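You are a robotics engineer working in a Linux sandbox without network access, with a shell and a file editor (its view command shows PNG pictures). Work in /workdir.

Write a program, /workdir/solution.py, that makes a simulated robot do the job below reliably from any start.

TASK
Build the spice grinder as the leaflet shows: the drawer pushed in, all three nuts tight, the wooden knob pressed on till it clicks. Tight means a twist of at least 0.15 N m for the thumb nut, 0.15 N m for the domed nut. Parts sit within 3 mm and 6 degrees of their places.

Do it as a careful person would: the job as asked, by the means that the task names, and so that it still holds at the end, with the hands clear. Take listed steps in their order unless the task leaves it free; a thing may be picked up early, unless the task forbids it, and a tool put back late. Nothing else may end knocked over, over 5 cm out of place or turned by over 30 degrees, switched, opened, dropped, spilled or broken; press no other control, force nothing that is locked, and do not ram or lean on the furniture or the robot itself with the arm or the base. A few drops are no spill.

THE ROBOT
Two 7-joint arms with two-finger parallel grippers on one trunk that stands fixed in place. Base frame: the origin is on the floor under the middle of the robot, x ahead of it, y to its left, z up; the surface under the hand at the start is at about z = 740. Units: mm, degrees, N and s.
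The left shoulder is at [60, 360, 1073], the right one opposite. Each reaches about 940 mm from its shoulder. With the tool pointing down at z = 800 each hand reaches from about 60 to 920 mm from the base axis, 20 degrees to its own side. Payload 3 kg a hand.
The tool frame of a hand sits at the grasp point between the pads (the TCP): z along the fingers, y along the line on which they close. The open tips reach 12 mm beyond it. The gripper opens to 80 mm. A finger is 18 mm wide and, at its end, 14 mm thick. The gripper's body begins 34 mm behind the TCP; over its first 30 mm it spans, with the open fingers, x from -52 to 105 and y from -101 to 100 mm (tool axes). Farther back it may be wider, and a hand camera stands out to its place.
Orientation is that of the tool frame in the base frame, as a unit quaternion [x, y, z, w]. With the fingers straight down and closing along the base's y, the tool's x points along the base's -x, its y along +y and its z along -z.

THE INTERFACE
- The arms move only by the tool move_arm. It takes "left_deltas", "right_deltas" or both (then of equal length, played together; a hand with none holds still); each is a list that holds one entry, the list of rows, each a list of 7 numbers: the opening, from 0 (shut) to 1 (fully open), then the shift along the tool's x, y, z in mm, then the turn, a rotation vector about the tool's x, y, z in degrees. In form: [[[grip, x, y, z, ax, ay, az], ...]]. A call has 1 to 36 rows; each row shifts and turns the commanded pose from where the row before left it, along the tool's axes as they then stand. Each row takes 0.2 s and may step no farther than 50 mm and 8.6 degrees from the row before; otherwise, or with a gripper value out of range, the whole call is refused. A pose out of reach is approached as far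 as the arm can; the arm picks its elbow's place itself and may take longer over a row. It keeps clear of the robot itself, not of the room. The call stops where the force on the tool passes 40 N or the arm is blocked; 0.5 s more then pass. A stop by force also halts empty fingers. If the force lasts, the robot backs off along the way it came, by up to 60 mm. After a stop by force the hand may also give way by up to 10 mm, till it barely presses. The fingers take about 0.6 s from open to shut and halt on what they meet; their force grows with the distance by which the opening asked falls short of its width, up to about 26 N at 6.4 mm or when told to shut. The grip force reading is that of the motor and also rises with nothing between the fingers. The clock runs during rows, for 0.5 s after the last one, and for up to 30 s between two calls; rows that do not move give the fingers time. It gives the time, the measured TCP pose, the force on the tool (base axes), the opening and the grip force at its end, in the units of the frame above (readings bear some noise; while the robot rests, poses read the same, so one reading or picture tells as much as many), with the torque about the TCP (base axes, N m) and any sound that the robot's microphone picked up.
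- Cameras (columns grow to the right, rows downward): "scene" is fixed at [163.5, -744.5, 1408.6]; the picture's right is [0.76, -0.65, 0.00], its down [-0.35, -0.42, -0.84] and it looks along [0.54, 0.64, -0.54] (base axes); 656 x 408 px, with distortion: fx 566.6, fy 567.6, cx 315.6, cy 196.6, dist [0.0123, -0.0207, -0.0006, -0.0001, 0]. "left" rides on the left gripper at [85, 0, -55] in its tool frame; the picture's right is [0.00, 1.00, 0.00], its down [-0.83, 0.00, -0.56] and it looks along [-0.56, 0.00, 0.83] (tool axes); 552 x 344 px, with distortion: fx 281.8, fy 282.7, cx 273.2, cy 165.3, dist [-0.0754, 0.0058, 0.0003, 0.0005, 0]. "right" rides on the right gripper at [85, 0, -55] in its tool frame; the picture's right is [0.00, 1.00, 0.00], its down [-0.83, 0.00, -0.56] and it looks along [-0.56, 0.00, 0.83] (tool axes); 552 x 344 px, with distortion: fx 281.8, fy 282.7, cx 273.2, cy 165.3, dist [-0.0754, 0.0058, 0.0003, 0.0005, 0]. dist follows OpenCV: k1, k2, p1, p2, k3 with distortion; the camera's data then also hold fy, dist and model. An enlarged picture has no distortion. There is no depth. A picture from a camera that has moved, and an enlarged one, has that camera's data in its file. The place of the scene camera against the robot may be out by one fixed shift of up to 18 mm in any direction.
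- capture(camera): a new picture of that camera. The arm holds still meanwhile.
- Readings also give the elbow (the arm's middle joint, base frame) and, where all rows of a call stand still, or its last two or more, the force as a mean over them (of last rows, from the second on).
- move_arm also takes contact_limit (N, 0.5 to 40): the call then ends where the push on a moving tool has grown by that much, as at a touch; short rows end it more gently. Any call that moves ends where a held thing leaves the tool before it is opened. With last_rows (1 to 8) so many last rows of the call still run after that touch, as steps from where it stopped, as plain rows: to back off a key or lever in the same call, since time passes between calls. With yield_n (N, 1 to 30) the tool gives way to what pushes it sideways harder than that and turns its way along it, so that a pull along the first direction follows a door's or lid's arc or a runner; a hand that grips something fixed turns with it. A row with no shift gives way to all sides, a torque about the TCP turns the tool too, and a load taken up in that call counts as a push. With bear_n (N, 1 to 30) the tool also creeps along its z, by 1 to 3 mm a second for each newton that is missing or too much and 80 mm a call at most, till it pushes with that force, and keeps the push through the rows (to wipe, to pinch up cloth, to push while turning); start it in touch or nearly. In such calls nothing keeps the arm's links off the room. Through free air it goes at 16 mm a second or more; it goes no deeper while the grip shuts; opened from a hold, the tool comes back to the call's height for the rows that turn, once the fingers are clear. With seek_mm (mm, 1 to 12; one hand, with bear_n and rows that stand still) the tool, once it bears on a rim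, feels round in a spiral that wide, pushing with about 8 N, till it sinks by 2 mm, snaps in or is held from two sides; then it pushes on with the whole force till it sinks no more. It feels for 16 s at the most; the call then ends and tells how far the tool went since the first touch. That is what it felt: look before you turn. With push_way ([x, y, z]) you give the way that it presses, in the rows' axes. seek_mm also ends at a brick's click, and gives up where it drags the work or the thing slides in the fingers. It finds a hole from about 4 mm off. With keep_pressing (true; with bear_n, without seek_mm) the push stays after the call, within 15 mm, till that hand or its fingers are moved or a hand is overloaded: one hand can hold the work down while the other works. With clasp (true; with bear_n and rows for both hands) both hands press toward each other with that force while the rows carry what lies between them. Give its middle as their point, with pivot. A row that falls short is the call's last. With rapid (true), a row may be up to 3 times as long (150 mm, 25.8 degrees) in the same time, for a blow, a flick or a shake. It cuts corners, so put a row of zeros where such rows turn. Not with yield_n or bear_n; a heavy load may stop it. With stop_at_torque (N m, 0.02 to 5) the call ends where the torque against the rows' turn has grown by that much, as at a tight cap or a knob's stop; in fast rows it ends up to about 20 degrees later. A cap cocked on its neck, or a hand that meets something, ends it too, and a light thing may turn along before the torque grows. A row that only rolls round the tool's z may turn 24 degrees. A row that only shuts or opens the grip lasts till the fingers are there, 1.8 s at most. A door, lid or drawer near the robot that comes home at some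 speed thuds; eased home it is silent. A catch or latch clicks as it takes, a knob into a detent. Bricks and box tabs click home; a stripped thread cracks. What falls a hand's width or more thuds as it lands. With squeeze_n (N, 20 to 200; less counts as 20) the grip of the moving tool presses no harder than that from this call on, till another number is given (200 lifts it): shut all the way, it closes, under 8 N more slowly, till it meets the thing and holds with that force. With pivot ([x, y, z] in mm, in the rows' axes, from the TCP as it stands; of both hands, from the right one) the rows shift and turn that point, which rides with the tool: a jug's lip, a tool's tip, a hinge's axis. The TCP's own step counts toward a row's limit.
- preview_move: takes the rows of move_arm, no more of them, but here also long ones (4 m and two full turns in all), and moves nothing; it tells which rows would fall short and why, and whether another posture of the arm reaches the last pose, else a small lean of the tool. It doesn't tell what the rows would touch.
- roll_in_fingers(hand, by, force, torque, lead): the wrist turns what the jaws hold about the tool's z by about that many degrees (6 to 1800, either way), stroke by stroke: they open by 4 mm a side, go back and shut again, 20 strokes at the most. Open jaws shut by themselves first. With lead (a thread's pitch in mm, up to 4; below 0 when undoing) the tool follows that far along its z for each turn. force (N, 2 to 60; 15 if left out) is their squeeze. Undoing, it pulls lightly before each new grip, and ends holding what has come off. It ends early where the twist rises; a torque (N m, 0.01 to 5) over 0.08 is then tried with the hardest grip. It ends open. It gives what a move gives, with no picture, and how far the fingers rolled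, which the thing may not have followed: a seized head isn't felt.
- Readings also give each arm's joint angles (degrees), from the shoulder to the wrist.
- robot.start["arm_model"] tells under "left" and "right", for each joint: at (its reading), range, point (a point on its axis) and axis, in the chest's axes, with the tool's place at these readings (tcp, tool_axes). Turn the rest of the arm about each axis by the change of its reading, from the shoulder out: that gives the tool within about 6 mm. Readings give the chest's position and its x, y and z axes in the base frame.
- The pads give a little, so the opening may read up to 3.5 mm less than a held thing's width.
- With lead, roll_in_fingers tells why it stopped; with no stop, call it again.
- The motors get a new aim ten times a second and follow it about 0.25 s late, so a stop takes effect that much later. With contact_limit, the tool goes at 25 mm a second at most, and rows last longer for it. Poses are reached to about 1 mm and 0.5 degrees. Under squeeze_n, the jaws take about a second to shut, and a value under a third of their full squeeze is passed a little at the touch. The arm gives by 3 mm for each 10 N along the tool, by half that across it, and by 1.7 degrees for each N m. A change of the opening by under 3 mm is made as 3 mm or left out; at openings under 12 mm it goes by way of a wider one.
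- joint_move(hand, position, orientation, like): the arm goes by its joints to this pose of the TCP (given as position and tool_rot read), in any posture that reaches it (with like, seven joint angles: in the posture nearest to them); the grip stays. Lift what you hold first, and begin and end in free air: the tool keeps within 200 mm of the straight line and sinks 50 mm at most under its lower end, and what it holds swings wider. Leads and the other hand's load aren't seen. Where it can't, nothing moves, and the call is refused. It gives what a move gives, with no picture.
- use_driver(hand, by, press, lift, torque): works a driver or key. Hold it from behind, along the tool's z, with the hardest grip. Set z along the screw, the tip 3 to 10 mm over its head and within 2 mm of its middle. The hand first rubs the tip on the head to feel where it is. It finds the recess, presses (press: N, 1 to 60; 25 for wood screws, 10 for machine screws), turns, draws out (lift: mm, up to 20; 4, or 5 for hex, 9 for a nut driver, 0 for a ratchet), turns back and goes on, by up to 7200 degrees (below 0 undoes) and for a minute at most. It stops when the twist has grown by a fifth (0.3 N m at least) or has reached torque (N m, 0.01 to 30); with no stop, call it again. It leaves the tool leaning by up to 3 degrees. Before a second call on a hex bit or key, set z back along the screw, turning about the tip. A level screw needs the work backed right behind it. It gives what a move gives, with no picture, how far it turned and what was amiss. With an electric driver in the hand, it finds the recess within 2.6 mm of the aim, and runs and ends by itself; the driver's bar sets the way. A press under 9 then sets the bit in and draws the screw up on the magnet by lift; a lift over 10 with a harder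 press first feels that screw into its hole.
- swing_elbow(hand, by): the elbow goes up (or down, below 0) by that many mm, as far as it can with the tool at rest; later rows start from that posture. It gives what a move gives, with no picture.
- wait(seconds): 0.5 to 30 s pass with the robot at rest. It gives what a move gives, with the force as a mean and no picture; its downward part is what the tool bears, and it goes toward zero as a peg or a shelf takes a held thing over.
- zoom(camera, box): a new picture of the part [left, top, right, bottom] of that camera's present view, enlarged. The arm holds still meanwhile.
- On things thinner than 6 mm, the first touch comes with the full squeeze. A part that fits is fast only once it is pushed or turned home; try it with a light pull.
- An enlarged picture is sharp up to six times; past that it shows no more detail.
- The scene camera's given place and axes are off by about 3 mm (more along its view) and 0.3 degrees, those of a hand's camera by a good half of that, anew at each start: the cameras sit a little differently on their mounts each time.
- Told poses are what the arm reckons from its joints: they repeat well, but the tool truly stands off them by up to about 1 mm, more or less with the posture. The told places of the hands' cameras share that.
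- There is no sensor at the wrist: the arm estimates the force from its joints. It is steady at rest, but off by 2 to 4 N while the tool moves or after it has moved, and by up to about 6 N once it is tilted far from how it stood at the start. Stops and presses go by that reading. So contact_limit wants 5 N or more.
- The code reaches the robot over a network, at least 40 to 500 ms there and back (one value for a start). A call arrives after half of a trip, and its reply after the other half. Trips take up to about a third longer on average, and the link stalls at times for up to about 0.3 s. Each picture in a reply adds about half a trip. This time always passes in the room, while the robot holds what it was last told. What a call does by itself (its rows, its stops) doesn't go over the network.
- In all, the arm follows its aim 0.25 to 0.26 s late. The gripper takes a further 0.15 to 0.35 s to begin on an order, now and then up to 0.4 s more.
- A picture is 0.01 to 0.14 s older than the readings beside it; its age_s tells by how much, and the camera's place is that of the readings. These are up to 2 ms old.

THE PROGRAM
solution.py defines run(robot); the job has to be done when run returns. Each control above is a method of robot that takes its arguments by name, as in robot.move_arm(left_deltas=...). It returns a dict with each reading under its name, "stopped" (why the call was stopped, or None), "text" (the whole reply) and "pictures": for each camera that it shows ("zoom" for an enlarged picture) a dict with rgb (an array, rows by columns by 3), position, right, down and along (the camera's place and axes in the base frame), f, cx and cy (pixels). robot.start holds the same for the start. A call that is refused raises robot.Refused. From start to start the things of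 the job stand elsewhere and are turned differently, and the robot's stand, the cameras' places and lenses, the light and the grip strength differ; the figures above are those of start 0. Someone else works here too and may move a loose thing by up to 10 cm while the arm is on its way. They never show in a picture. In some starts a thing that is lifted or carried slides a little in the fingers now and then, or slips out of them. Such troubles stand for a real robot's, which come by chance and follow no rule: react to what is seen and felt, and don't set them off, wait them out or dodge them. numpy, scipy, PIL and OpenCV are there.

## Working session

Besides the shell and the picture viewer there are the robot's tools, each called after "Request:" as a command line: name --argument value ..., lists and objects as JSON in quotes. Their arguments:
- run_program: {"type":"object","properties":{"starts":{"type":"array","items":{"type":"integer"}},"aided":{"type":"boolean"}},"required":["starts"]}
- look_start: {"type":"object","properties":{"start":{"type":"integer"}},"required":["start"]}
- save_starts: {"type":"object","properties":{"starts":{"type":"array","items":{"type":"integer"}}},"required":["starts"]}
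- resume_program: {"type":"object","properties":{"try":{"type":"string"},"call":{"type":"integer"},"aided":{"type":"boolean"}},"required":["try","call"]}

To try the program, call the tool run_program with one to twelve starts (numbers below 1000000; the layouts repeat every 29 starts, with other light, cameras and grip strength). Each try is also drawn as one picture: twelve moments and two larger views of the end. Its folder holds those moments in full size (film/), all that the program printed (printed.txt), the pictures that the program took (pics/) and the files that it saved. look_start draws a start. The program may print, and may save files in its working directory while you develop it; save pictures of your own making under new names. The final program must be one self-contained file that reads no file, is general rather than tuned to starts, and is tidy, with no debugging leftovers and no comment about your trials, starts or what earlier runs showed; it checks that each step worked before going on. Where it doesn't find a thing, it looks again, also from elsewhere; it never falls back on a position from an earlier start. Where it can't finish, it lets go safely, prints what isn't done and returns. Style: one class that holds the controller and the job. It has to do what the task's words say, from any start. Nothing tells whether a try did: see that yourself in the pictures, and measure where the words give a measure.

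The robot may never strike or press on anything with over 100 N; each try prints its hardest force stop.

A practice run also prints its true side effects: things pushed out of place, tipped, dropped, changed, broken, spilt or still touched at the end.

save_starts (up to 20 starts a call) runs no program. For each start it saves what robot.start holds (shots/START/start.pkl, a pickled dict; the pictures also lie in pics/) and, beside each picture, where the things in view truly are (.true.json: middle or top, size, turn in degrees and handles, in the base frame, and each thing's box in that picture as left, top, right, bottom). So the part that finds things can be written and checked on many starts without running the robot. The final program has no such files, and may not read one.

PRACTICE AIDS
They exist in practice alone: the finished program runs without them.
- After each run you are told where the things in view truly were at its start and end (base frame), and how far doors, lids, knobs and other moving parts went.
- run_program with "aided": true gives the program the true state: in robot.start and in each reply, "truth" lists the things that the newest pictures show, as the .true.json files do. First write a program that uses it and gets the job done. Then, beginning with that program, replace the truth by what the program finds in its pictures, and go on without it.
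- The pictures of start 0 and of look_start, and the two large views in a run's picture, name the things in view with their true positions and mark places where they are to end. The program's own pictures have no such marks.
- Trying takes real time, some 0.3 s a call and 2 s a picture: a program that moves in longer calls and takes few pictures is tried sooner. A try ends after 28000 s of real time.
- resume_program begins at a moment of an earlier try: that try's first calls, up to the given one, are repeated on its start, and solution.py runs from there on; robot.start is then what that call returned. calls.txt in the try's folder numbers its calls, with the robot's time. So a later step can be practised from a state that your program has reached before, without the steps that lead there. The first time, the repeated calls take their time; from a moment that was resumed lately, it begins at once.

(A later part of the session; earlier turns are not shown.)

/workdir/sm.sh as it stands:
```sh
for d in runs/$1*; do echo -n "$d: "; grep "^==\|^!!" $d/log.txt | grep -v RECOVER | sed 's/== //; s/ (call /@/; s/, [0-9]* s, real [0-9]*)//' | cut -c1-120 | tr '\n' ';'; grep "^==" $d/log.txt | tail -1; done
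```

Request:
run_program --starts '[30,33,43,46,47,48,58,60,61,63,64,65]' --aided true

```text
start 30: the program ran to its end; ended at 1456 s after 616 calls; force stops 0; side effects: none; picture: runs/050_start30/film.png
truly, at the start (base frame, mm): spice grinder case middle [707.0, 22.0, 813.0], turned -96.0 degrees; grinder drawer middle [673.0, 173.0, 762.0], turned -89.0 degrees; grinding ring middle [474.0, 1.0, 751.0], turned 90.0 degrees; cone shaft middle [758.0, 293.0, 791.0], turned -108.0 degrees; copper hopper middle [505.0, 264.0, 761.0], turned 15.0 degrees; iron bridge middle [729.0, -165.0, 754.0], turned -102.0 degrees; white bushing middle [835.0, 12.0, 747.0], turned -68.0 degrees; notched collar middle [745.0, -362.0, 744.0], turned 55.0 degrees; red crank middle [596.0, -285.0, 752.0], turned 74.0 degrees; thumb nut middle [529.0, -313.0, 747.0], turned 17.0 degrees; thumb nut middle [579.0, -118.0, 747.0], turned 94.0 degrees; domed nut middle [546.0, 50.0, 749.0], turned 24.0 degrees; wooden knob middle [504.0, -146.0, 754.0], turned -142.0 degrees; grinder parts rest middle [702.0, -159.0, 745.0], turned -102.0 degrees; leaflet middle [910.0, -348.0, 873.0], turned -90.0 degrees
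truly, at the end (base frame, mm): spice grinder case middle [601.0, 20.0, 813.0], turned -105.0 degrees; grinder drawer middle [580.0, 26.0, 776.0], turned -105.0 degrees; grinding ring middle [602.0, 21.0, 821.0], turned 116.0 degrees; cone shaft middle [601.0, 20.0, 862.0], turned 66.0 degrees; copper hopper middle [602.0, 20.0, 843.0], turned 29.0 degrees; iron bridge middle [601.0, 21.0, 868.0], turned -105.0 degrees; notched collar middle [601.0, 19.0, 885.0], turned 75.0 degrees; red crank middle [590.0, -23.0, 902.0], turned -105.0 degrees; thumb nut middle [586.0, -38.0, 879.0], turned 146.0 degrees; thumb nut middle [617.0, 78.0, 879.0], turned -17.0 degrees; domed nut middle [601.0, 18.0, 909.0], turned 75.0 degrees; wooden knob middle [579.0, -67.0, 916.0], turned -76.0 degrees
case: the ring slipped out of the fingers

start 33: the program ran to its end; ended at 1395 s after 613 calls; force stops 0; side effects: none; picture: runs/050_start33/film.png
truly, at the start (base frame, mm): spice grinder case middle [828.0, 62.0, 813.0], turned -23.0 degrees; grinder drawer middle [602.0, 101.0, 762.0], turned -106.0 degrees; grinding ring middle [766.0, -79.0, 751.0], turned 175.0 degrees; cone shaft middle [783.0, 221.0, 791.0], turned -101.0 degrees; copper hopper middle [660.0, 252.0, 761.0], turned -158.0 degrees; iron bridge middle [733.0, -284.0, 754.0], turned -110.0 degrees; white bushing middle [445.0, 95.0, 747.0], turned 152.0 degrees; notched collar middle [560.0, -285.0, 744.0], turned -103.0 degrees; red crank middle [621.0, -462.0, 752.0], turned 129.0 degrees; thumb nut middle [514.0, -140.0, 747.0], turned 179.0 degrees; thumb nut middle [732.0, -174.0, 747.0], turned 62.0 degrees; domed nut middle [563.0, -48.0, 749.0], turned -19.0 degrees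; wooden knob middle [447.0, -191.0, 754.0], turned -63.0 degrees; grinder parts rest middle [707.0, -275.0, 745.0], turned -110.0 degrees; leaflet middle [917.0, -376.0, 873.0], turned -95.0 degrees
truly, at the end (base frame, mm): spice grinder case middle [684.0, 56.0, 813.0], turned -88.0 degrees; grinder drawer middle [662.0, 55.0, 776.0], turned -88.0 degrees; grinding ring middle [684.0, 57.0, 821.0], turned 129.0 degrees; cone shaft middle [684.0, 56.0, 862.0], turned -98.0 degrees; copper hopper middle [683.0, 57.0, 843.0], turned 174.0 degrees; iron bridge middle [685.0, 57.0, 868.0], turned -88.0 degrees; notched collar middle [684.0, 55.0, 886.0], turned -108.0 degrees; red crank middle [685.0, 12.0, 902.0], turned -89.0 degrees; thumb nut middle [682.0, 116.0, 879.0], turned 151.0 degrees; thumb nut middle [686.0, -4.0, 879.0], turned -106.0 degrees; domed nut middle [684.0, 54.0, 909.0], turned -33.0 degrees; wooden knob middle [686.0, -34.0, 916.0], turned -91.0 degrees
bushing: the bushing slipped out of the fingers

start 43: the program ran to its end; ended at 1466 s after 595 calls; force stops 0; side effects: none; picture: runs/050_start43/film.png
truly, at the start (base frame, mm): spice grinder case middle [752.0, 54.0, 813.0], turned 100.0 degrees; grinder drawer middle [468.0, 102.0, 762.0], turned 90.0 degrees; grinding ring middle [817.0, 211.0, 751.0], turned 161.0 degrees; cone shaft middle [713.0, 339.0, 791.0], turned -103.0 degrees; copper hopper middle [529.0, 266.0, 761.0], turned 36.0 degrees; iron bridge middle [804.0, -164.0, 754.0], turned -107.0 degrees; white bushing middle [810.0, 280.0, 747.0], turned 114.0 degrees; notched collar middle [544.0, -318.0, 744.0], turned 141.0 degrees; red crank middle [606.0, -140.0, 752.0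], turned 5.0 degrees; thumb nut middle [606.0, 153.0, 747.0], turned -24.0 degrees; thumb nut middle [584.0, 26.0, 747.0], turned -113.0 degrees; domed nut middle [563.0, -58.0, 749.0], turned -141.0 degrees; wooden knob middle [594.0, -217.0, 754.0], turned 74.0 degrees; grinder parts rest middle [778.0, -155.0, 745.0], turned -107.0 degrees
truly, at the end (base frame, mm): spice grinder case middle [680.0, 21.0, 813.0], turned -132.0 degrees; grinder drawer middle [663.0, 36.0, 776.0], turned -133.0 degrees; grinding ring middle [680.0, 22.0, 821.0], turned 162.0 degrees; cone shaft middle [679.0, 21.0, 862.0], turned 38.0 degrees; copper hopper middle [680.0, 21.0, 843.0], turned 36.0 degrees; iron bridge middle [680.0, 21.0, 868.0], turned -133.0 degrees; notched collar middle [679.0, 20.0, 885.0], turned 149.0 degrees; red crank middle [649.0, -12.0, 902.0], turned -133.0 degrees; thumb nut middle [639.0, -23.0, 879.0], turned 79.0 degrees; thumb nut middle [720.0, 65.0, 879.0], turned 176.0 degrees; domed nut middle [678.0, 19.0, 909.0], turned -88.0 degrees; wooden knob middle [618.0, -46.0, 915.0], turned -38.0 degrees
case: the second thumb nut is not where it was
bushing: the bushing slipped out of the fingers

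start 46: the program ran to its end; ended at 1494 s after 633 calls; force stops 0; side effects: none; picture: runs/050_start46/film.png
truly, at the start (base frame, mm): spice grinder case middle [742.0, 49.0, 813.0], turned -90.0 degrees; grinder drawer middle [550.0, 204.0, 762.0], turned 113.0 degrees; grinding ring middle [830.0, 216.0, 751.0], turned -24.0 degrees; cone shaft middle [823.0, 334.0, 791.0], turned -71.0 degrees; copper hopper middle [509.0, 405.0, 761.0], turned 86.0 degrees; iron bridge middle [785.0, -155.0, 754.0], turned -106.0 degrees; white bushing middle [551.0, 90.0, 747.0], turned 146.0 degrees; notched collar middle [622.0, -5.0, 744.0], turned 26.0 degrees; red crank middle [880.0, 75.0, 752.0], turned -53.0 degrees; thumb nut middle [681.0, -332.0, 747.0], turned 31.0 degrees; thumb nut middle [444.0, -154.0, 747.0], turned 178.0 degrees; domed nut middle [803.0, -330.0, 749.0], turned 149.0 degrees; wooden knob middle [503.0, -63.0, 754.0], turned -173.0 degrees; grinder parts rest middle [759.0, -147.0, 745.0], turned -106.0 degrees
truly, at the end (base frame, mm): spice grinder case middle [705.0, 21.0, 813.0], turned -139.0 degrees; grinder drawer middle [690.0, 38.0, 776.0], turned -139.0 degrees; grinding ring middle [706.0, 22.0, 821.0], turned 0.0 degrees; cone shaft middle [705.0, 21.0, 862.0], turned -149.0 degrees; copper hopper middle [705.0, 21.0, 843.0], turned 81.0 degrees; iron bridge middle [705.0, 21.0, 868.0], turned -139.0 degrees; white bushing middle [705.0, 21.0, 874.0], turned 176.0 degrees; notched collar middle [704.0, 21.0, 886.0], turned 18.0 degrees; red crank middle [671.0, -8.0, 902.0], turned -140.0 degrees; thumb nut middle [750.0, 61.0, 879.0], turned -47.0 degrees; thumb nut middle [660.0, -18.0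, 879.0], turned -60.0 degrees; domed nut middle [704.0, 20.0, 909.0], turned 85.0 degrees; wooden knob middle [636.0, -38.0, 915.0], turned -109.0 degrees

start 47: the program ran to its end; ended at 1510 s after 673 calls; force stops 1, the hardest at 40 N; side effects: none; picture: runs/050_start47/film.png
truly, at the start (base frame, mm): spice grinder case middle [491.0, 107.0, 813.0], turned -122.0 degrees; grinder drawer middle [742.0, 33.0, 762.0], turned -172.0 degrees; grinding ring middle [847.0, 277.0, 751.0], turned -16.0 degrees; cone shaft middle [775.0, 184.0, 791.0], turned -130.0 degrees; copper hopper middle [590.0, 321.0, 761.0], turned 146.0 degrees; iron bridge middle [743.0, -159.0, 754.0], turned -90.0 degrees; white bushing middle [857.0, 40.0, 747.0], turned -61.0 degrees; notched collar middle [776.0, -276.0, 744.0], turned 161.0 degrees; red crank middle [640.0, -323.0, 752.0], turned 81.0 degrees; thumb nut middle [557.0, -160.0, 747.0], turned 70.0 degrees; thumb nut middle [506.0, -68.0, 747.0], turned 174.0 degrees; domed nut middle [580.0, -292.0, 749.0], turned 73.0 degrees; wooden knob middle [477.0, -174.0, 754.0], turned 92.0 degrees; grinder parts rest middle [715.0, -159.0, 745.0], turned -90.0 degrees; leaflet middle [980.0, -278.0, 873.0], turned -92.0 degrees
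truly, at the end (base frame, mm): spice grinder case middle [576.0, 62.0, 813.0], turned -105.0 degrees; grinder drawer middle [555.0, 68.0, 776.0], turned -105.0 degrees; grinding ring middle [576.0, 62.0, 821.0], turned 15.0 degrees; cone shaft middle [576.0, 62.0, 862.0], turned -24.0 degrees; copper hopper middle [577.0, 62.0, 843.0], turned 160.0 degrees; iron bridge middle [576.0, 62.0, 868.0], turned -105.0 degrees; notched collar middle [576.0, 61.0, 885.0], turned 159.0 degrees; red crank middle [564.0, 19.0, 902.0], turned -105.0 degrees; thumb nut middle [561.0, 4.0, 879.0], turned 167.0 degrees; thumb nut middle [592.0, 120.0, 879.0], turned 69.0 degrees; domed nut middle [575.0, 60.0, 909.0], turned -151.0 degrees; wooden knob middle [552.0, -25.0, 916.0], turned -29.0 degrees
case: the case was held up on its way
drawer: the drawer slipped out of the fingers

start 48: the program ran to its end; ended at 1356 s after 592 calls; force stops 0; side effects: none; picture: runs/050_start48/film.png
truly, at the start (base frame, mm): spice grinder case middle [681.0, 12.0, 813.0], turned -101.0 degrees; grinder drawer middle [474.0, 248.0, 762.0], turned -146.0 degrees; grinding ring middle [880.0, -63.0, 751.0], turned -159.0 degrees; cone shaft middle [717.0, 245.0, 791.0], turned -76.0 degrees; copper hopper middle [484.0, -45.0, 761.0], turned 75.0 degrees; iron bridge middle [736.0, -209.0, 754.0], turned -88.0 degrees; white bushing middle [679.0, -118.0, 747.0], turned -93.0 degrees; notched collar middle [447.0, -238.0, 744.0], turned 113.0 degrees; red crank middle [697.0, -383.0, 752.0], turned -105.0 degrees; thumb nut middle [489.0, -444.0, 747.0], turned 120.0 degrees; thumb nut middle [779.0, -110.0, 747.0], turned -90.0 degrees; domed nut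 middle [478.0, -300.0, 749.0], turned -32.0 degrees; wooden knob middle [594.0, -279.0, 754.0], turned -123.0 degrees; grinder parts rest middle [708.0, -209.0, 745.0], turned -88.0 degrees
truly, at the end (base frame, mm): spice grinder case middle [642.0, 0.0, 813.0], turned -145.0 degrees; grinder drawer middle [630.0, 18.0, 776.0], turned -145.0 degrees; grinding ring middle [643.0, 1.0, 821.0], turned -48.0 degrees; cone shaft middle [642.0, 0.0, 862.0], turned -155.0 degrees; copper hopper middle [643.0, 0.0, 843.0], turned 81.0 degrees; iron bridge middle [642.0, 1.0, 868.0], turned -145.0 degrees; white bushing middle [641.0, 0.0, 874.0], turned 170.0 degrees; notched collar middle [641.0, 0.0, 886.0], turned 112.0 degrees; red crank middle [604.0, -25.0, 902.0], turned -146.0 degrees; thumb nut middle [692.0, 34.0, 879.0], turned 10.0 degrees; thumb nut middle [593.0, -34.0, 879.0], turned 6.0 degrees; domed nut middle [640.0, -1.0, 909.0], turned -102.0 degrees; wooden knob middle [566.0, -50.0, 915.0], turned -118.0 degrees
knob: the knob is not where it was

start 58: the program ran to its end; ended at 1423 s after 632 calls; force stops 1, the hardest at 40 N; side effects: none; picture: runs/050_start58/film.png
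truly, at the start (base frame, mm): spice grinder case middle [726.0, 45.0, 813.0], turned 67.0 degrees; grinder drawer middle [537.0, 155.0, 762.0], turned -121.0 degrees; grinding ring middle [503.0, 7.0, 751.0], turned -130.0 degrees; cone shaft middle [743.0, 229.0, 791.0], turned -116.0 degrees; copper hopper middle [515.0, 315.0, 761.0], turned 106.0 degrees; iron bridge middle [758.0, -214.0, 754.0], turned -84.0 degrees; white bushing middle [811.0, -135.0, 747.0], turned -85.0 degrees; notched collar middle [528.0, -116.0, 744.0], turned 111.0 degrees; red crank middle [574.0, -134.0, 758.0], turned 7.0 degrees; thumb nut middle [526.0, -266.0, 747.0], turned 1.0 degrees; thumb nut middle [693.0, -366.0, 747.0], turned -23.0 degrees; domed nut middle [593.0, 26.0, 749.0], turned -48.0 degrees; wooden knob middle [417.0, -63.0, 754.0], turned 151.0 degrees; grinder parts rest middle [730.0, -217.0, 745.0], turned -84.0 degrees
truly, at the end (base frame, mm): spice grinder case middle [682.0, 17.0, 813.0], turned -163.0 degrees; grinder drawer middle [676.0, 39.0, 776.0], turned -163.0 degrees; grinding ring middle [682.0, 18.0, 821.0], turned -154.0 degrees; cone shaft middle [681.0, 18.0, 862.0], turned 9.0 degrees; copper hopper middle [682.0, 18.0, 843.0], turned 106.0 degrees; iron bridge middle [682.0, 17.0, 868.0], turned -164.0 degrees; notched collar middle [681.0, 17.0, 886.0], turned 119.0 degrees; red crank middle [639.0, 4.0, 902.0], turned -162.0 degrees; thumb nut middle [624.0, 0.0, 879.0], turned 89.0 degrees; thumb nut middle [739.0, 35.0, 879.0], turned -141.0 degrees; domed nut middle [680.0, 17.0, 909.0], turned 17.0 degrees; wooden knob middle [596.0, -10.0, 915.0], turned 95.0 degrees
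case: the case was held up on its way
bridge: the bridge slipped out of the fingers

start 60: the program ran to its end; ended at 1606 s after 590 calls; force stops 0; side effects: none; picture: runs/050_start60/film.png
truly, at the start (base frame, mm): spice grinder case middle [669.0, 47.0, 813.0], turned -88.0 degrees; grinder drawer middle [835.0, 28.0, 762.0], turned -154.0 degrees; grinding ring middle [683.0, 218.0, 751.0], turned 140.0 degrees; cone shaft middle [776.0, 317.0, 791.0], turned -78.0 degrees; copper hopper middle [643.0, 406.0, 761.0], turned -63.0 degrees; iron bridge middle [758.0, -156.0, 754.0], turned -98.0 degrees; white bushing middle [442.0, 148.0, 747.0], turned -54.0 degrees; notched collar middle [514.0, -270.0, 744.0], turned -155.0 degrees; red crank middle [407.0, -100.0, 752.0], turned 118.0 degrees; thumb nut middle [486.0, 8.0, 747.0], turned 109.0 degrees; thumb nut middle [490.0, 91.0, 747.0], turned 153.0 degrees; domed nut middle [542.0, -12.0, 749.0], turned 172.0 degrees; wooden knob middle [599.0, -81.0, 754.0], turned -130.0 degrees; grinder parts rest middle [730.0, -152.0, 745.0], turned -98.0 degrees
truly, at the end (base frame, mm): spice grinder case middle [669.0, 46.0, 813.0], turned -88.0 degrees; grinder drawer middle [647.0, 46.0, 776.0], turned -88.0 degrees; grinding ring middle [669.0, 47.0, 821.0], turned 161.0 degrees; cone shaft middle [669.0, 45.0, 862.0], turned 83.0 degrees; copper hopper middle [668.0, 46.0, 843.0], turned -92.0 degrees; iron bridge middle [669.0, 46.0, 868.0], turned -88.0 degrees; notched collar middle [668.0, 44.0, 885.0], turned -141.0 degrees; red crank middle [670.0, 0.0, 901.0], turned -88.0 degrees; thumb nut middle [667.0, 106.0, 879.0], turned 92.0 degrees; thumb nut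 middle [671.0, -14.0, 879.0], turned 111.0 degrees; domed nut middle [669.0, 43.0, 909.0], turned -43.0 degrees; wooden knob middle [672.0, -45.0, 914.0], turned -138.0 degrees
second thumb nut: the second thumb nut is not where it was

start 61: the program ran to its end; ended at 1369 s after 630 calls; force stops 1, the hardest at 40 N; side effects: none; picture: runs/050_start61/film.png
truly, at the start (base frame, mm): spice grinder case middle [743.0, -95.0, 813.0], turned -15.0 degrees; grinder drawer middle [527.0, 96.0, 762.0], turned 97.0 degrees; grinding ring middle [817.0, 58.0, 751.0], turned -45.0 degrees; cone shaft middle [768.0, 184.0, 791.0], turned -70.0 degrees; copper hopper middle [491.0, 254.0, 761.0], turned -151.0 degrees; iron bridge middle [746.0, -309.0, 754.0], turned -94.0 degrees; white bushing middle [523.0, -98.0, 747.0], turned 58.0 degrees; notched collar middle [506.0, -355.0, 744.0], turned -166.0 degrees; red crank middle [481.0, -3.0, 752.0], turned -170.0 degrees; thumb nut middle [564.0, -229.0, 747.0], turned 87.0 degrees; thumb nut middle [569.0, -46.0, 747.0], turned -72.0 degrees; domed nut middle [691.0, -219.0, 749.0], turned 96.0 degrees; wooden knob middle [584.0, -295.0, 754.0], turned -51.0 degrees; grinder parts rest middle [718.0, -307.0, 745.0], turned -94.0 degrees; leaflet middle [968.0, -311.0, 873.0], turned -89.0 degrees
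truly, at the end (base frame, mm): spice grinder case middle [701.0, 16.0, 813.0], turned -31.0 degrees; grinder drawer middle [690.0, -4.0, 776.0], turned -31.0 degrees; grinding ring middle [700.0, 16.0, 821.0], turned 13.0 degrees; cone shaft middle [701.0, 15.0, 862.0], turned 141.0 degrees; copper hopper middle [701.0, 16.0, 843.0], turned -152.0 degrees; iron bridge middle [701.0, 16.0, 868.0], turned 149.0 degrees; white bushing middle [701.0, 15.0, 873.0], turned 14.0 degrees; notched collar middle [702.0, 15.0, 885.0], turned -158.0 degrees; red crank middle [740.0, -7.0, 902.0], turned -30.0 degrees; thumb nut middle [753.0, -15.0, 879.0], turned 86.0 degrees; thumb nut middle [650.0, 46.0, 879.0], turned 145.0 degrees; domed nut middle [703.0, 14.0, 909.0], turned 149.0 degrees; wooden knob middle [779.0, -30.0, 915.0], turned -120.0 degrees
case: the case was held up on its way
collar: the collar is not where it was

start 63: the program ran to its end; ended at 1242 s after 537 calls; force stops 0; side effects: none; picture: runs/050_start63/film.png
truly, at the start (base frame, mm): spice grinder case middle [454.0, 95.0, 813.0], turned 7.0 degrees; grinder drawer middle [708.0, 166.0, 762.0], turned -71.0 degrees; grinding ring middle [679.0, -9.0, 751.0], turned 70.0 degrees; cone shaft middle [847.0, 282.0, 791.0], turned -86.0 degrees; copper hopper middle [572.0, 434.0, 761.0], turned 156.0 degrees; iron bridge middle [740.0, -136.0, 754.0], turned -81.0 degrees; white bushing middle [503.0, -167.0, 747.0], turned 141.0 degrees; notched collar middle [600.0, -31.0, 744.0], turned -132.0 degrees; red crank middle [463.0, -61.0, 752.0], turned -158.0 degrees; thumb nut middle [766.0, -16.0, 747.0], turned -141.0 degrees; thumb nut middle [739.0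, -284.0, 747.0], turned -145.0 degrees; domed nut middle [585.0, -123.0, 749.0], turned 70.0 degrees; wooden knob middle [670.0, -254.0, 754.0], turned -31.0 degrees; grinder parts rest middle [712.0, -140.0, 745.0], turned -81.0 degrees; leaflet middle [944.0, -285.0, 873.0], turned -75.0 degrees
truly, at the end (base frame, mm): spice grinder case middle [559.0, 101.0, 813.0], turned -57.0 degrees; grinder drawer middle [541.0, 90.0, 776.0], turned -57.0 degrees; grinding ring middle [558.0, 102.0, 821.0], turned 47.0 degrees; copper hopper middle [559.0, 102.0, 843.0], turned 159.0 degrees; iron bridge middle [559.0, 101.0, 868.0], turned -58.0 degrees; notched collar middle [559.0, 100.0, 886.0], turned 108.0 degrees; red crank middle [583.0, 63.0, 901.0], turned -57.0 degrees; thumb nut middle [591.0, 51.0, 879.0], turned -116.0 degrees; thumb nut middle [527.0, 152.0, 879.0], turned 67.0 degrees; domed nut middle [560.0, 98.0, 909.0], turned 77.0 degrees; wooden knob middle [608.0, 24.0, 914.0], turned -56.0 degrees

start 64: the program ran to its end; ended at 1357 s after 576 calls; force stops 0; side effects: none; picture: runs/050_start64/film.png
truly, at the start (base frame, mm): spice grinder case middle [526.0, 133.0, 813.0], turned 178.0 degrees; grinder drawer middle [889.0, 80.0, 762.0], turned -104.0 degrees; grinding ring middle [675.0, -63.0, 751.0], turned 136.0 degrees; cone shaft middle [722.0, 243.0, 791.0], turned -69.0 degrees; copper hopper middle [593.0, 352.0, 761.0], turned 9.0 degrees; iron bridge middle [775.0, -215.0, 754.0], turned -102.0 degrees; white bushing middle [782.0, 47.0, 747.0], turned -52.0 degrees; notched collar middle [590.0, -6.0, 744.0], turned -31.0 degrees; red crank middle [574.0, -164.0, 752.0], turned 55.0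 degrees; thumb nut middle [603.0, -420.0, 747.0], turned -163.0 degrees; thumb nut middle [749.0, 98.0, 747.0], turned -175.0 degrees; domed nut middle [671.0, 16.0, 749.0], turned 79.0 degrees; wooden knob middle [638.0, -344.0, 754.0], turned 14.0 degrees; grinder parts rest middle [748.0, -209.0, 745.0], turned -102.0 degrees; leaflet middle [955.0, -241.0, 873.0], turned -86.0 degrees
truly, at the end (base frame, mm): spice grinder case middle [559.0, 60.0, 813.0], turned -123.0 degrees; grinder drawer middle [541.0, 72.0, 776.0], turned -123.0 degrees; grinding ring middle [559.0, 61.0, 821.0], turned 156.0 degrees; cone shaft middle [558.0, 60.0, 862.0], turned 48.0 degrees; copper hopper middle [559.0, 60.0, 843.0], turned 6.0 degrees; iron bridge middle [558.0, 60.0, 868.0], turned -123.0 degrees; notched collar middle [558.0, 59.0, 885.0], turned -97.0 degrees; red crank middle [533.0, 22.0, 902.0], turned -123.0 degrees; thumb nut middle [526.0, 9.0, 879.0], turned -80.0 degrees; thumb nut middle [591.0, 110.0, 879.0], turned 51.0 degrees; domed nut middle [557.0, 58.0, 909.0], turned 56.0 degrees; wooden knob middle [508.0, -16.0, 915.0], turned -59.0 degrees

start 65: the program ran to its end; ended at 1632 s after 628 calls; force stops 0; side effects: none; picture: runs/050_start65/film.png
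truly, at the start (base frame, mm): spice grinder case middle [783.0, 105.0, 813.0], turned 9.0 degrees; grinder drawer middle [655.0, 288.0, 762.0], turned -91.0 degrees; grinding ring middle [752.0, 500.0, 751.0], turned -45.0 degrees; cone shaft middle [897.0, 236.0, 791.0], turned -101.0 degrees; copper hopper middle [495.0, 338.0, 761.0], turned -167.0 degrees; iron bridge middle [821.0, -128.0, 754.0], turned -98.0 degrees; white bushing middle [647.0, 128.0, 747.0], turned -52.0 degrees; notched collar middle [689.0, -29.0, 744.0], turned 72.0 degrees; red crank middle [500.0, 117.0, 752.0], turned 153.0 degrees; thumb nut middle [700.0, -293.0, 747.0], turned 36.0 degrees; thumb nut middle [616.0, -169.0, 747.0], turned 90.0 degrees; domed nut middle [664.0, 67.0, 749.0], turned -151.0 degrees; wooden knob middle [617.0, -57.0, 754.0], turned 54.0 degrees; grinder parts rest middle [793.0, -124.0, 745.0], turned -98.0 degrees
truly, at the end (base frame, mm): spice grinder case middle [705.0, 102.0, 813.0], turned 2.0 degrees; grinder drawer middle [706.0, 80.0, 776.0], turned 2.0 degrees; grinding ring middle [704.0, 102.0, 821.0], turned -88.0 degrees; copper hopper middle [705.0, 101.0, 843.0], turned -165.0 degrees; iron bridge middle [705.0, 101.0, 868.0], turned -178.0 degrees; notched collar middle [706.0, 101.0, 885.0], turned 0.0 degrees; red crank middle [750.0, 104.0, 902.0], turned 3.0 degrees; thumb nut middle [645.0, 99.0, 879.0], turned -77.0 degrees; thumb nut middle [765.0, 104.0, 879.0], turned 147.0 degrees; domed nut middle [707.0, 102.0, 909.0], turned -76.0 degrees; wooden knob middle [796.0, 107.0, 915.0], turned -13.0 degrees
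```

```bash
cd /workdir && sh sm.sh 050; for s in 60 63 33 30 64; do echo == $s; grep AUDIT runs/050_start$s/log.txt | tail -14 | cut -c1-220; done; cat devhooks.py
```

```text
runs/050_start30: find@0;case@13;!! case: the ring slipped out of the fingers;drawer@81;push@100;ring@110;shaft@135;hopper@160;bridge@184;seat bridge@210;first thumb nut@210;run down@234;second thumb nut@248;tighten second@277;tighten first@302;bushing@326;collar@369;crank@393;domed nut@421;tighten domed@445;swing@488;knob@528;swing back@611;end@615;== end (call 615, 1456 s, real 1317)
runs/050_start33: find@0;case@13;drawer@53;push@79;ring@90;shaft@115;hopper@141;bridge@164;seat bridge@189;first thumb nut@201;run down@224;second thumb nut@239;tighten second@261;tighten first@287;bushing@314;!! bushing: the bushing slipped out of the fingers;collar@394;crank@421;domed nut@449;tighten domed@473;swing@513;knob@529;swing back@590;end@612;== end (call 612, 1395 s, real 1165)
runs/050_start43: find@0;case@13;!! case: the second thumb nut is not where it was;drawer@75;push@100;ring@111;shaft@134;hopper@165;bridge@196;seat bridge@224;first thumb nut@224;run down@247;second thumb nut@258;tighten second@284;tighten first@313;bushing@350;!! bushing: the bushing slipped out of the fingers;collar@404;crank@424;domed nut@449;tighten domed@471;swing@509;knob@536;swing back@590;end@594;== end (call 594, 1466 s, real 1263)
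runs/050_start46: find@0;case@13;drawer@43;push@64;ring@74;shaft@98;hopper@122;bridge@147;seat bridge@174;first thumb nut@225;run down@250;second thumb nut@261;tighten second@304;tighten first@329;bushing@353;collar@379;crank@402;domed nut@444;tighten domed@469;swing@512;knob@526;swing back@612;end@632;== end (call 632, 1494 s, real 1296)
runs/050_start47: find@0;case@13;!! case: the case was held up on its way;drawer@55;!! drawer: the drawer slipped out of the fingers;push@131;ring@143;shaft@168;hopper@195;bridge@221;seat bridge@254;first thumb nut@281;run down@306;second thumb nut@320;tighten second@347;tighten first@377;bushing@413;collar@459;crank@479;domed nut@505;tighten domed@526;swing@567;knob@612;swing back@668;end@672;== end (call 672, 1510 s, real 1298)
runs/050_start48: find@0;case@13;drawer@26;push@45;ring@56;shaft@105;hopper@134;bridge@157;seat bridge@185;first thumb nut@185;run down@206;second thumb nut@217;tighten second@243;tighten first@270;bushing@320;collar@359;crank@381;domed nut@404;tighten domed@426;swing@469;knob@485;!! knob: the knob is not where it was;swing back@587;end@591;== end (call 591, 1356 s, real 1177)
runs/050_start58: find@0;case@13;!! case: the case was held up on its way;drawer@71;push@89;ring@105;shaft@126;hopper@154;bridge@177;!! bridge: the bridge slipped out of the fingers;seat bridge@235;first thumb nut@235;run down@258;second thumb nut@269;tighten second@295;tighten first@321;bushing@357;collar@379;crank@443;domed nut@467;tighten domed@491;swing@531;knob@557;swing back@615;end@631;== end (call 631, 1423 s, real 1226)
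runs/050_start60: find@0;case@13;drawer@31;push@66;ring@76;shaft@101;hopper@122;bridge@148;seat bridge@173;first thumb nut@173;run down@202;second thumb nut@216;!! second thumb nut: the second thumb nut is not where it was;tighten second@273;tighten first@298;bushing@324;collar@347;crank@373;domed nut@400;tighten domed@422;swing@461;knob@503;swing back@585;end@589;== end (call 589, 1605 s, real 1267)
runs/050_start61: find@0;case@13;!! case: the case was held up on its way;drawer@73;push@96;ring@110;shaft@134;hopper@163;bridge@187;seat bridge@213;first thumb nut@213;run down@240;second thumb nut@254;tighten second@281;tighten first@309;bushing@347;collar@369;!! collar: the collar is not where it was;crank@422;domed nut@446;tighten domed@469;swing@513;knob@549;swing back@614;end@629;== end (call 629, 1369 s, real 1262)
runs/050_start63: find@0;case@13;drawer@49;push@66;ring@76;shaft@101;hopper@125;bridge@151;seat bridge@192;first thumb nut@192;run down@216;second thumb nut@230;tighten second@253;tighten first@278;bushing@329;collar@354;crank@374;domed nut@403;tighten domed@424;swing@462;knob@477;swing back@532;end@536;== end (call 536, 1242 s, real 1107)
runs/050_start64: find@0;case@13;drawer@44;push@83;ring@97;shaft@123;hopper@150;bridge@175;seat bridge@197;first thumb nut@197;run down@225;second thumb nut@237;tighten second@263;tighten first@288;bushing@337;collar@359;crank@384;domed nut@408;tighten domed@450;swing@489;knob@517;swing back@571;end@575;== end (call 575, 1356 s, real 1232)
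runs/050_start65: find@0;case@13;drawer@63;push@99;ring@111;shaft@136;hopper@179;bridge@203;seat bridge@225;first thumb nut@225;run down@263;second thumb nut@278;tighten second@312;tighten first@337;bushing@377;collar@399;crank@426;domed nut@453;tighten domed@474;swing@517;knob@549;swing back@623;end@627;== end (call 627, 1632 s, real 1297)
== 60
AUDIT drawe [-0.8, 0.3, -1.0] t0 y0; ring [-1.0, 0.0, -0.5] t0; shaft [1.0, -0.0, 0.5] t3; hoppe [-0.0, -1.0, 0.0] t0; bridg [0.0, 0.0, 0.0] t0; colla [2.0, -1.1, -0.5] t0; crank [2.0, -0.6, -1.5] t3 y0; thumb [-0.0, 0.1
== 63
AUDIT drawe [-0.6, 1.2, -1.0] t0 y0; ring [-1.4, -0.3, -0.5] t0; shaft [0.0, 0.0, 0.5] t3; hoppe [-0.8, 0.5, 0.0] t0; bridg [0.0, 0.0, 0.0] t0; colla [0.8, -0.5, 0.5] t0; crank [0.9, -0.6, -1.5] t3 y0; thumb [-0.6, -0.4,
== 33
AUDIT drawe [0.2, 0.3, -1.0] t0 y0; ring [-1.0, 0.0, -0.5] t0; shaft [0.0, 0.0, 0.5] t2; hoppe [-1.0, -1.0, 0.0] t0; bridg [-1.0, 1.0, 0.0] t0; colla [1.0, -0.0, 0.5] t0; crank [0.0, -0.5, -0.5] t2 y-1; thumb [-0.0, 0.1,
== 30
AUDIT drawe [-0.4, 0.5, -1.0] t0 y0; ring [-1.2, 0.7, -0.5] t0; shaft [0.0, -0.0, 0.5] t2; hoppe [-0.3, 1.0, 0.0] t0; bridg [-1.0, -0.3, 0.0] t0; colla [1.0, 0.3, -0.5] t0; crank [0.4, 0.5, -0.5] t2 y0; thumb [-0.1, 0.5,
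== 64
AUDIT drawe [-0.3, 0.7, -1.0] t0 y0; ring [-0.8, -0.5, -0.5] t0; shaft [0.5, -0.8, 0.5] t3; hoppe [-0.0, 0.0, 0.0] t0; bridg [0.5, -0.8, 0.0] t0; colla [1.4, -0.3, -0.5] t0; crank [2.0, -1.1, -0.5] t3 y0; thumb [0.7, 0.1
import pickle, time, os, traceback, glob
np.set_printoptions(precision=2, suppress=True, linewidth=200)
LOG = open('log.txt', 'w', buffering=1)
VIEWS = []
def log(*a): LOG.write(" ".join(map(str, a)) + "\n")
_print = print
def print(*a):
    _print(*a); log('!!', *a)
    import sys
    if sys.exc_info()[0] not in (None, RuntimeError): log(traceback.format_exc()[-900:])
def show(P): return 'None' if P is None else f"{P[:3,3].round(2)} y{yaw_of(P):.2f} t{tilt_of(P):.2f}"
_fit = fit_pose; LAST = {}
def fit_pose(*a, **k):
    P, q = _fit(*a, **k); (q > LAST.get('q', -1)) and LAST.update(q=q, P=P); return P, q
_share = colour_share
def colour_share(*a):
    c = _share(*a); LAST['c'] = c; return c
TRUE = {'spice grinder case':'case','grinder drawer':'drawer','grinding ring':'ring','cone shaft':'shaft','copper hopper':'hopper','iron bridge':'bridge','white bushing':'bushing','notched collar':'collar','red crank':'crank','domed nut':'domed nut','wooden knob':'knob','thumb nut':'thumb nut'}
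class Dev(GrinderBuilder):
    n = 0; truth = {}; nv = 0; t0 = time.time()
    def call(self, control, **kw):
        r = super().call(control, **kw); self.n += 1
        seen = {}
        if self.trace is not None:
            h = 'left' if 'left_deltas' in kw else 'right'; self.trace.append(f"{r[h+'_finger_gap']}/{r[h+'_wrist_torque'][2]}")
        for t in r.get('truth') or []: seen.setdefault(TRUE.get(t['name']), []).append(t)
        self.truth.update(seen)
        extra = ' | '.join(l[:200] for l in r['text'].split('\n') if not l.startswith(('left_','right_','chest','clock','left joints','right joints','stops so','stopped')))
        if control not in ('capture', 'zoom'):
            hs = [kw['hand']] if 'hand' in kw else [h for h in HANDS if h + '_deltas' in kw]; h = (hs + ["left"])[0]
            opts = {k: v for k, v in kw.items() if not k.endswith('deltas') and k not in ('hand', 'push_way')}
            if r['stopped'] or extra or opts or VERBOSE:
                log(f"   #{self.n} {r['clock']:.0f}s {h[0]} {opts} p{r[h+'_position']} F{r[h+'_wrist_force']} gap {r[h+'_finger_gap']} {(r['stopped'] or '')[:90]} {extra}")
        return r
    def look(self, hand, around=None):
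        v = super().look(hand, around); self.nv += 1; v['n'] = self.n
        pickle.dump(dict({k: x for k, x in v.items() if k != 'rgb'}, png=cv2.imencode('.png', v['rgb'][..., ::-1])[1], poses={n: self.pose_of(n) for n in self.names()}, truth=dict(self.truth), load=self.load, fitted=dict(self.fitted)), open(f'v{self.n:04}.pkl', 'wb'))
        return v
    def measure(self, name, views, *a, **k):
        LAST.clear(); P0 = self.pose_of(name); P = super().measure(name, views, *a, **k)
        if views:
            Q = LAST['P']; T = self.truth.get('thumb nut' if 'thumb' in name else name); s = ''
            if T:
                size = max(x['high'][2] for x in SOLIDS[name][:2] if x['frame'][2,2] > .9) if name not in ('case', 'crank') else 147 if name == 'case' else 25
                c = carry(Q, (44 * (name == 'crank'), 0, size / 2)); t = min(T, key=lambda t: norm(c - t['centre']))
                s = f"true-err {c - t['centre']} yaw {t['yaw']} tilt {t['tilt']}"
            d = inv(views[0]['tool'])[:3, :3]
            log(f"  see #{views[-1]['n']} {name}: {'OK' if P is not None else 'FAIL'} q{LAST['q']:.2f} c{LAST['c']:.2f} {show(Q)} moved(tool) {d @ (Q - P0)[:3, 3]} {d @ rotation_of(Q @ inv(P0))} {s}")
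        return P
    def settle(self, hand, pose):
        n = self.n; super().settle(hand, pose); e = inv(pose) @ self.tool(hand)
        if self.n - n > 4 or VERBOSE: log(f"  settle {self.n - n} calls err {e[:3,3]} {rotation_of(e)}")
    def pick(self, name, hand, way):
        P = self.loose[name] @ way['taken']; h, lean = heading_and_lean(P)
        log(f" pick {name} {hand} at {P[:3,3].round(0)} heading {h:.0f} lean {lean.round(0)}"); super().pick(name, hand, way); log(f"  gap {self.gap(hand)}")
    def put_down(self, goal): log(f" put down {show(goal)}"); super().put_down(goal)
    def slide_case(self, goal): log(f" slide {show(goal)}"); super().slide_case(goal)
    def survey(self):
        v = super().survey(); log(' survey', {n[:6]: (*P[:2, 3].round().tolist(), round(yaw_of(P))) for n, P in self.loose.items()}); return v
    def sighted(self, hand, name, **k):
        ok = super().sighted(hand, name, **k); log(f"  sighted {name} {ok} {show(self.fitted[name])}"); return ok
    def wring(self, hand):
        self.trace = []; ok = super().wring(hand); log('  wring', ok, *self.trace); self.trace = None; return ok
    trace = None
    def recover(self):
        self.mark('RECOVER'); super().recover(); self.mark('RECOVERED')
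    def attempt(self, label, step):
        self.mark(label); return super().attempt(label, step)
    STATE = ('opening', 'camera_fix', 'table_colour', 'loose', 'fitted', 'load', 'arms', 'n', 'lens', 'reading', 'clicked', 'flats', 'mishaps', 'wanted')
    def mark(self, label):
        log(f"== {label} (call {self.n}, {self.reading['clock']:.0f} s, real {time.time() - self.t0:.0f})")
        pickle.dump({k: getattr(self, k, None) for k in self.STATE} | dict(reading={k: v for k, v in self.reading.items() if k not in ('pictures', 'truth')}), open(f'state{self.n:04}.pkl', 'wb'))
    def devrun(self, first=None, last=None, retry=True):
        go = first is None
        for label, step in self.steps():
            go = go or label == first
            if go:
                try:
                    if retry:
                        if not self.attempt(label, step): return self.audit()
                    else: self.mark(label); step()
                except Exception: log(traceback.format_exc()[-900:]); print('FAILED', label); return
                if label == last: break
        if last is None: self.clear_hands(); self.stand_by(*HANDS)
        self.mark('end'); self.audit()
    def audit(self):
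        T = self.call('capture', camera='scene').get('truth') or []
        C = [t for t in T if t['name'] == 'spice grinder case']
        if not C: return
        case = on_table(*C[0]['centre'][:2], C[0]['yaw']); out = []
        for t in T:
            n = TRUE.get(t['name'])
            if n and n != 'case':
                c = carry(inv(case), t['centre']); k = n if n != 'thumb nut' else 'first thumb nut' if c[0] > 0 else 'second thumb nut'
                e = c - carry(SEATS[k][0], (44 * (n == 'crank'), 0, t['size'][2] / 2))
                out.append(f"{n[:5]} {e.round(1).tolist()} t{t['tilt']}" + (f" y{wrap(t['yaw'] - C[0]['yaw']):.0f}" if n in ('crank', 'drawer') else ''))
        log('AUDIT', '; '.join(out))
VERBOSE = False
def resumed(robot, tr, n):
    b = Dev(robot); b.__dict__.update(pickle.load(open(f'/workdir/runs/{tr}/state{n:04}.pkl', 'rb')), reading=dict(b.reading)); return b
def run(robot):
    Dev(robot).devrun()
```

```bash
cd /workdir && for d in runs/050_start*; do echo $d; grep AUDIT $d/log.txt | tr ';' '\n' | grep -E "domed|woode|crank|shaft|bush" | tr '\n' ';'; echo; done; sed -n 1,89p src/20_parts.py
```

```text
runs/050_start30
 shaft [0.0, -0.0, 0.5] t2; crank [0.4, 0.5, -0.5] t2 y0; domed [1.9, 0.5, -0.5] t2;
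runs/050_start33
 shaft [0.0, 0.0, 0.5] t2; crank [0.0, -0.5, -0.5] t2 y-1; domed [2.0, -0.1, -0.5] t2;
runs/050_start43
 shaft [0.7, -0.7, 0.5] t2; crank [1.3, -1.0, -0.5] t2 y-1; domed [2.8, -0.1, -0.5] t2;
runs/050_start46
 shaft [0.0, 0.0, 0.5] t2; bushi [0.0, 0.0, 0.5] t0; crank [0.7, -0.4, -0.5] t2 y-1; domed [1.4, 0.1, -0.5] t2;
runs/050_start47
 shaft [0.0, 0.0, 0.5] t2; crank [0.6, -0.5, -0.5] t2 y0; domed [2.2, -0.4, -0.5] t2;
runs/050_start48
 shaft [0.0, 0.0, 0.5] t3; bushi [0.8, -0.6, 0.5] t0; crank [1.5, -1.3, -0.5] t3 y-1; domed [2.2, -0.3, -0.5] t3;
runs/050_start58
 shaft [0.7, -1.2, 0.5] t2; crank [0.9, -0.1, -0.5] t2 y1; domed [1.9, -0.6, -0.5] t2;
runs/050_start60
 shaft [1.0, -0.0, 0.5] t3; crank [2.0, -0.6, -1.5] t3 y0; domed [3.0, -0.1, -0.5] t3;
runs/050_start61
 shaft [0.5, -0.9, 0.5] t2; crank [1.3, 0.4, -0.5] t2 y1; domed [2.7, -0.7, -0.5] t2;
runs/050_start63
 shaft [0.0, 0.0, 0.5] t3; crank [0.9, -0.6, -1.5] t3 y0; domed [3.1, -0.8, -0.5] t3;
runs/050_start64
 shaft [0.5, -0.8, 0.5] t3; crank [2.0, -1.1, -0.5] t3 y0; domed [2.8, -0.6, -0.5] t3;
runs/050_start65
 shaft [1.0, -0.0, 0.5] t2; bushi [1.0, -1.0, 0.5] t0; crank [1.0, 0.4, -0.5] t2 y1; domed [2.0, -0.1, -0.5] t2;

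# ---------------------------------------------------------------- the parts

THROW = 89.0  # from the shaft to the pin of the crank
POST = [(3, 82), (3, 131), (2.85, 131), (2.85, 146), (2.0, 147)]
THUMB_NUT = [turned("brass", [(6.75, 0), (6.75, 4.4), (11.8, 4.4), (11.8, 14)], [bore(3.2, 0, 14)])]

SOLIDS = {
    "case": [
        block("black", 74, 66, (2, 14)),
        block("dark wood", 62, 58, (14, 72),
              [block(None, 42.3, (-58, 46), (14, 56.5)), bore(21.3, 70, 72)]),
        block("dark wood", 72, 62, (72, 82), [bore(21.3, 72, 82)]),
        turned("steel", POST, frame=shift(60)),
        turned("steel", POST, frame=shift(-60)),
    ],
    "drawer": [
        block("pale wood", 41.5, (-36, 62), (0, 38), [block(None, 36, (-36, 57), (4, 38))]),
        block("dark wood", 45, (-44, -36), (0, 45)),
        turned("brass", [(4, 44), (4, 53), (8.7, 53), (8.7, 60), (6, 63.5)],
               frame=shift(z=22) @ turn(x=90)),
    ],
    "ring": [
        turned("black", [(19.5, 0), (20, 0.5), (20, 11), (25.25, 11), (26, 11.75), (26, 21.5)],
               [turned(None, [(13.25, 0), (13.25, 11.25), (17.7, 21.5)])]),
    ],
    "shaft": [
        turned("steel", [(12.5, 0), (12.5, 11.5), (5.88, 31.5), (5.88, 80), (4.8, 80), (4.8, 88),
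                         (2.85, 89), (2.85, 102), (2.0, 103)]),
    ],
    "hopper": [
        turned("copper", [(30.75, 0), (30.75, 10.75), (48, 42.5)],
               [turned(None, [(26, 0), (26, 11.5), (44.25, 42.5)])]),
    ],
    "bridge": [
        block("black", 70, 14, (0, 8), [bore(9.5, 0, 8), bore(3.5, 0, 8, 60), bore(3.5, 0, 8, -60)]),
    ],
    "first thumb nut": THUMB_NUT,
    "second thumb nut": THUMB_NUT,
    "bushing": [
        turned("grey", [(8.5, 0), (9, 0.5), (9, 6), (13, 6), (13, 14.5), (12.5, 15)],
               [turned(None, [(6.2, 0), (6.2, 14.5), (6.7, 15)])]),
    ],
    "collar": [
        turned("grey", [(19.9, 0), (19.9, 8.2), (19.4, 9)], [turned(None, [(6.2, 0), (6.2, 8), (7.2, 9)])]),
    ],
    "crank": [
        block("red", 12, 11.1, (0, 8.8), [block(None, 4.45, 4.45, (0, 8.8))]),
        block("red", (11.5, 99.2), 8, (0, 8.25)),
        turned("steel", [(4, 8.25), (4, 23.7), (3, 24.7)], frame=shift(THROW)),
    ],
    "domed nut": [
        turned("black", [(8, 0), (8, 4.5), (13, 4.5), (13, 14), (10.3, 17.3), (4, 18.8)], [bore(3.2, 0, 14)]),
    ],
    "knob": [turned("pale wood", [(11, 0), (11, 15.8), (15, 22.5), (15, 30.8), (9.1, 37)])],
    "rest": [
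        block("pale wood", (31, 42), 52, (0, 10)),
        block("pale wood", (-42, -31), 52, (0, 10)),
        block("pale wood", 31, 7, (0, 4)),
    ],
    "leaflet": [block("paper", 210, (0, 2), (0, 305), frame=shift(y=-96) @ turn(x=-30))],
}


def finger_solids(gap):
    fingers = []
    for frame in (shift(y=gap / 2), turn(z=180) @ shift(y=gap / 2)):
        fingers += [block(None, 9, (0, 14), (-9, 12), frame=frame),
                    block(None, 10, (0, 20), (-18, -9), frame=frame),
                    block(None, 11, (0, 27), (-34, -18), frame=frame)]
    return fingers


PALM = [
    block(None, 19, 101, (-55, -34)),
    block(None, 30, 101, (-103, -55)),
    block(None, (-52, -26), 20, (-83, -47)),
    block(None, (70, 110), 15, (-88, -49)),
    block(None, (30, 72), 10, (-105, -62)),
    block(None, 22, (0, 95), (-150, -103)),
    turned(None, [(50, -270), (50, -103)]),
]

# The outline of an open finger's pad, as the hand's camera sees it.
PAD_OUTLINE = np.array([
    [(8.2, 54.0, 10.5), (8.2, 39.9, 10.0)], [(8.2, 49.8, 9.7), (8.2, 49.9, -4.3)],
    [(8.2, 55.0, 9.8), (8.2, 55.1, -4.4)], [(7.2, 48.9, -4.9), (-8.8, 48.9, -4.8)],
    [(-9.8, 48.8, -4.8), (-9.8, 41.2, -4.6)], [(-9.8, 40.7, -3.7), (-9.8, 40.7, 1.6)]])
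OPEN_PADS = [wire(np.vstack([PAD_OUTLINE, PAD_OUTLINE * (1, -1, 1)]))]
```

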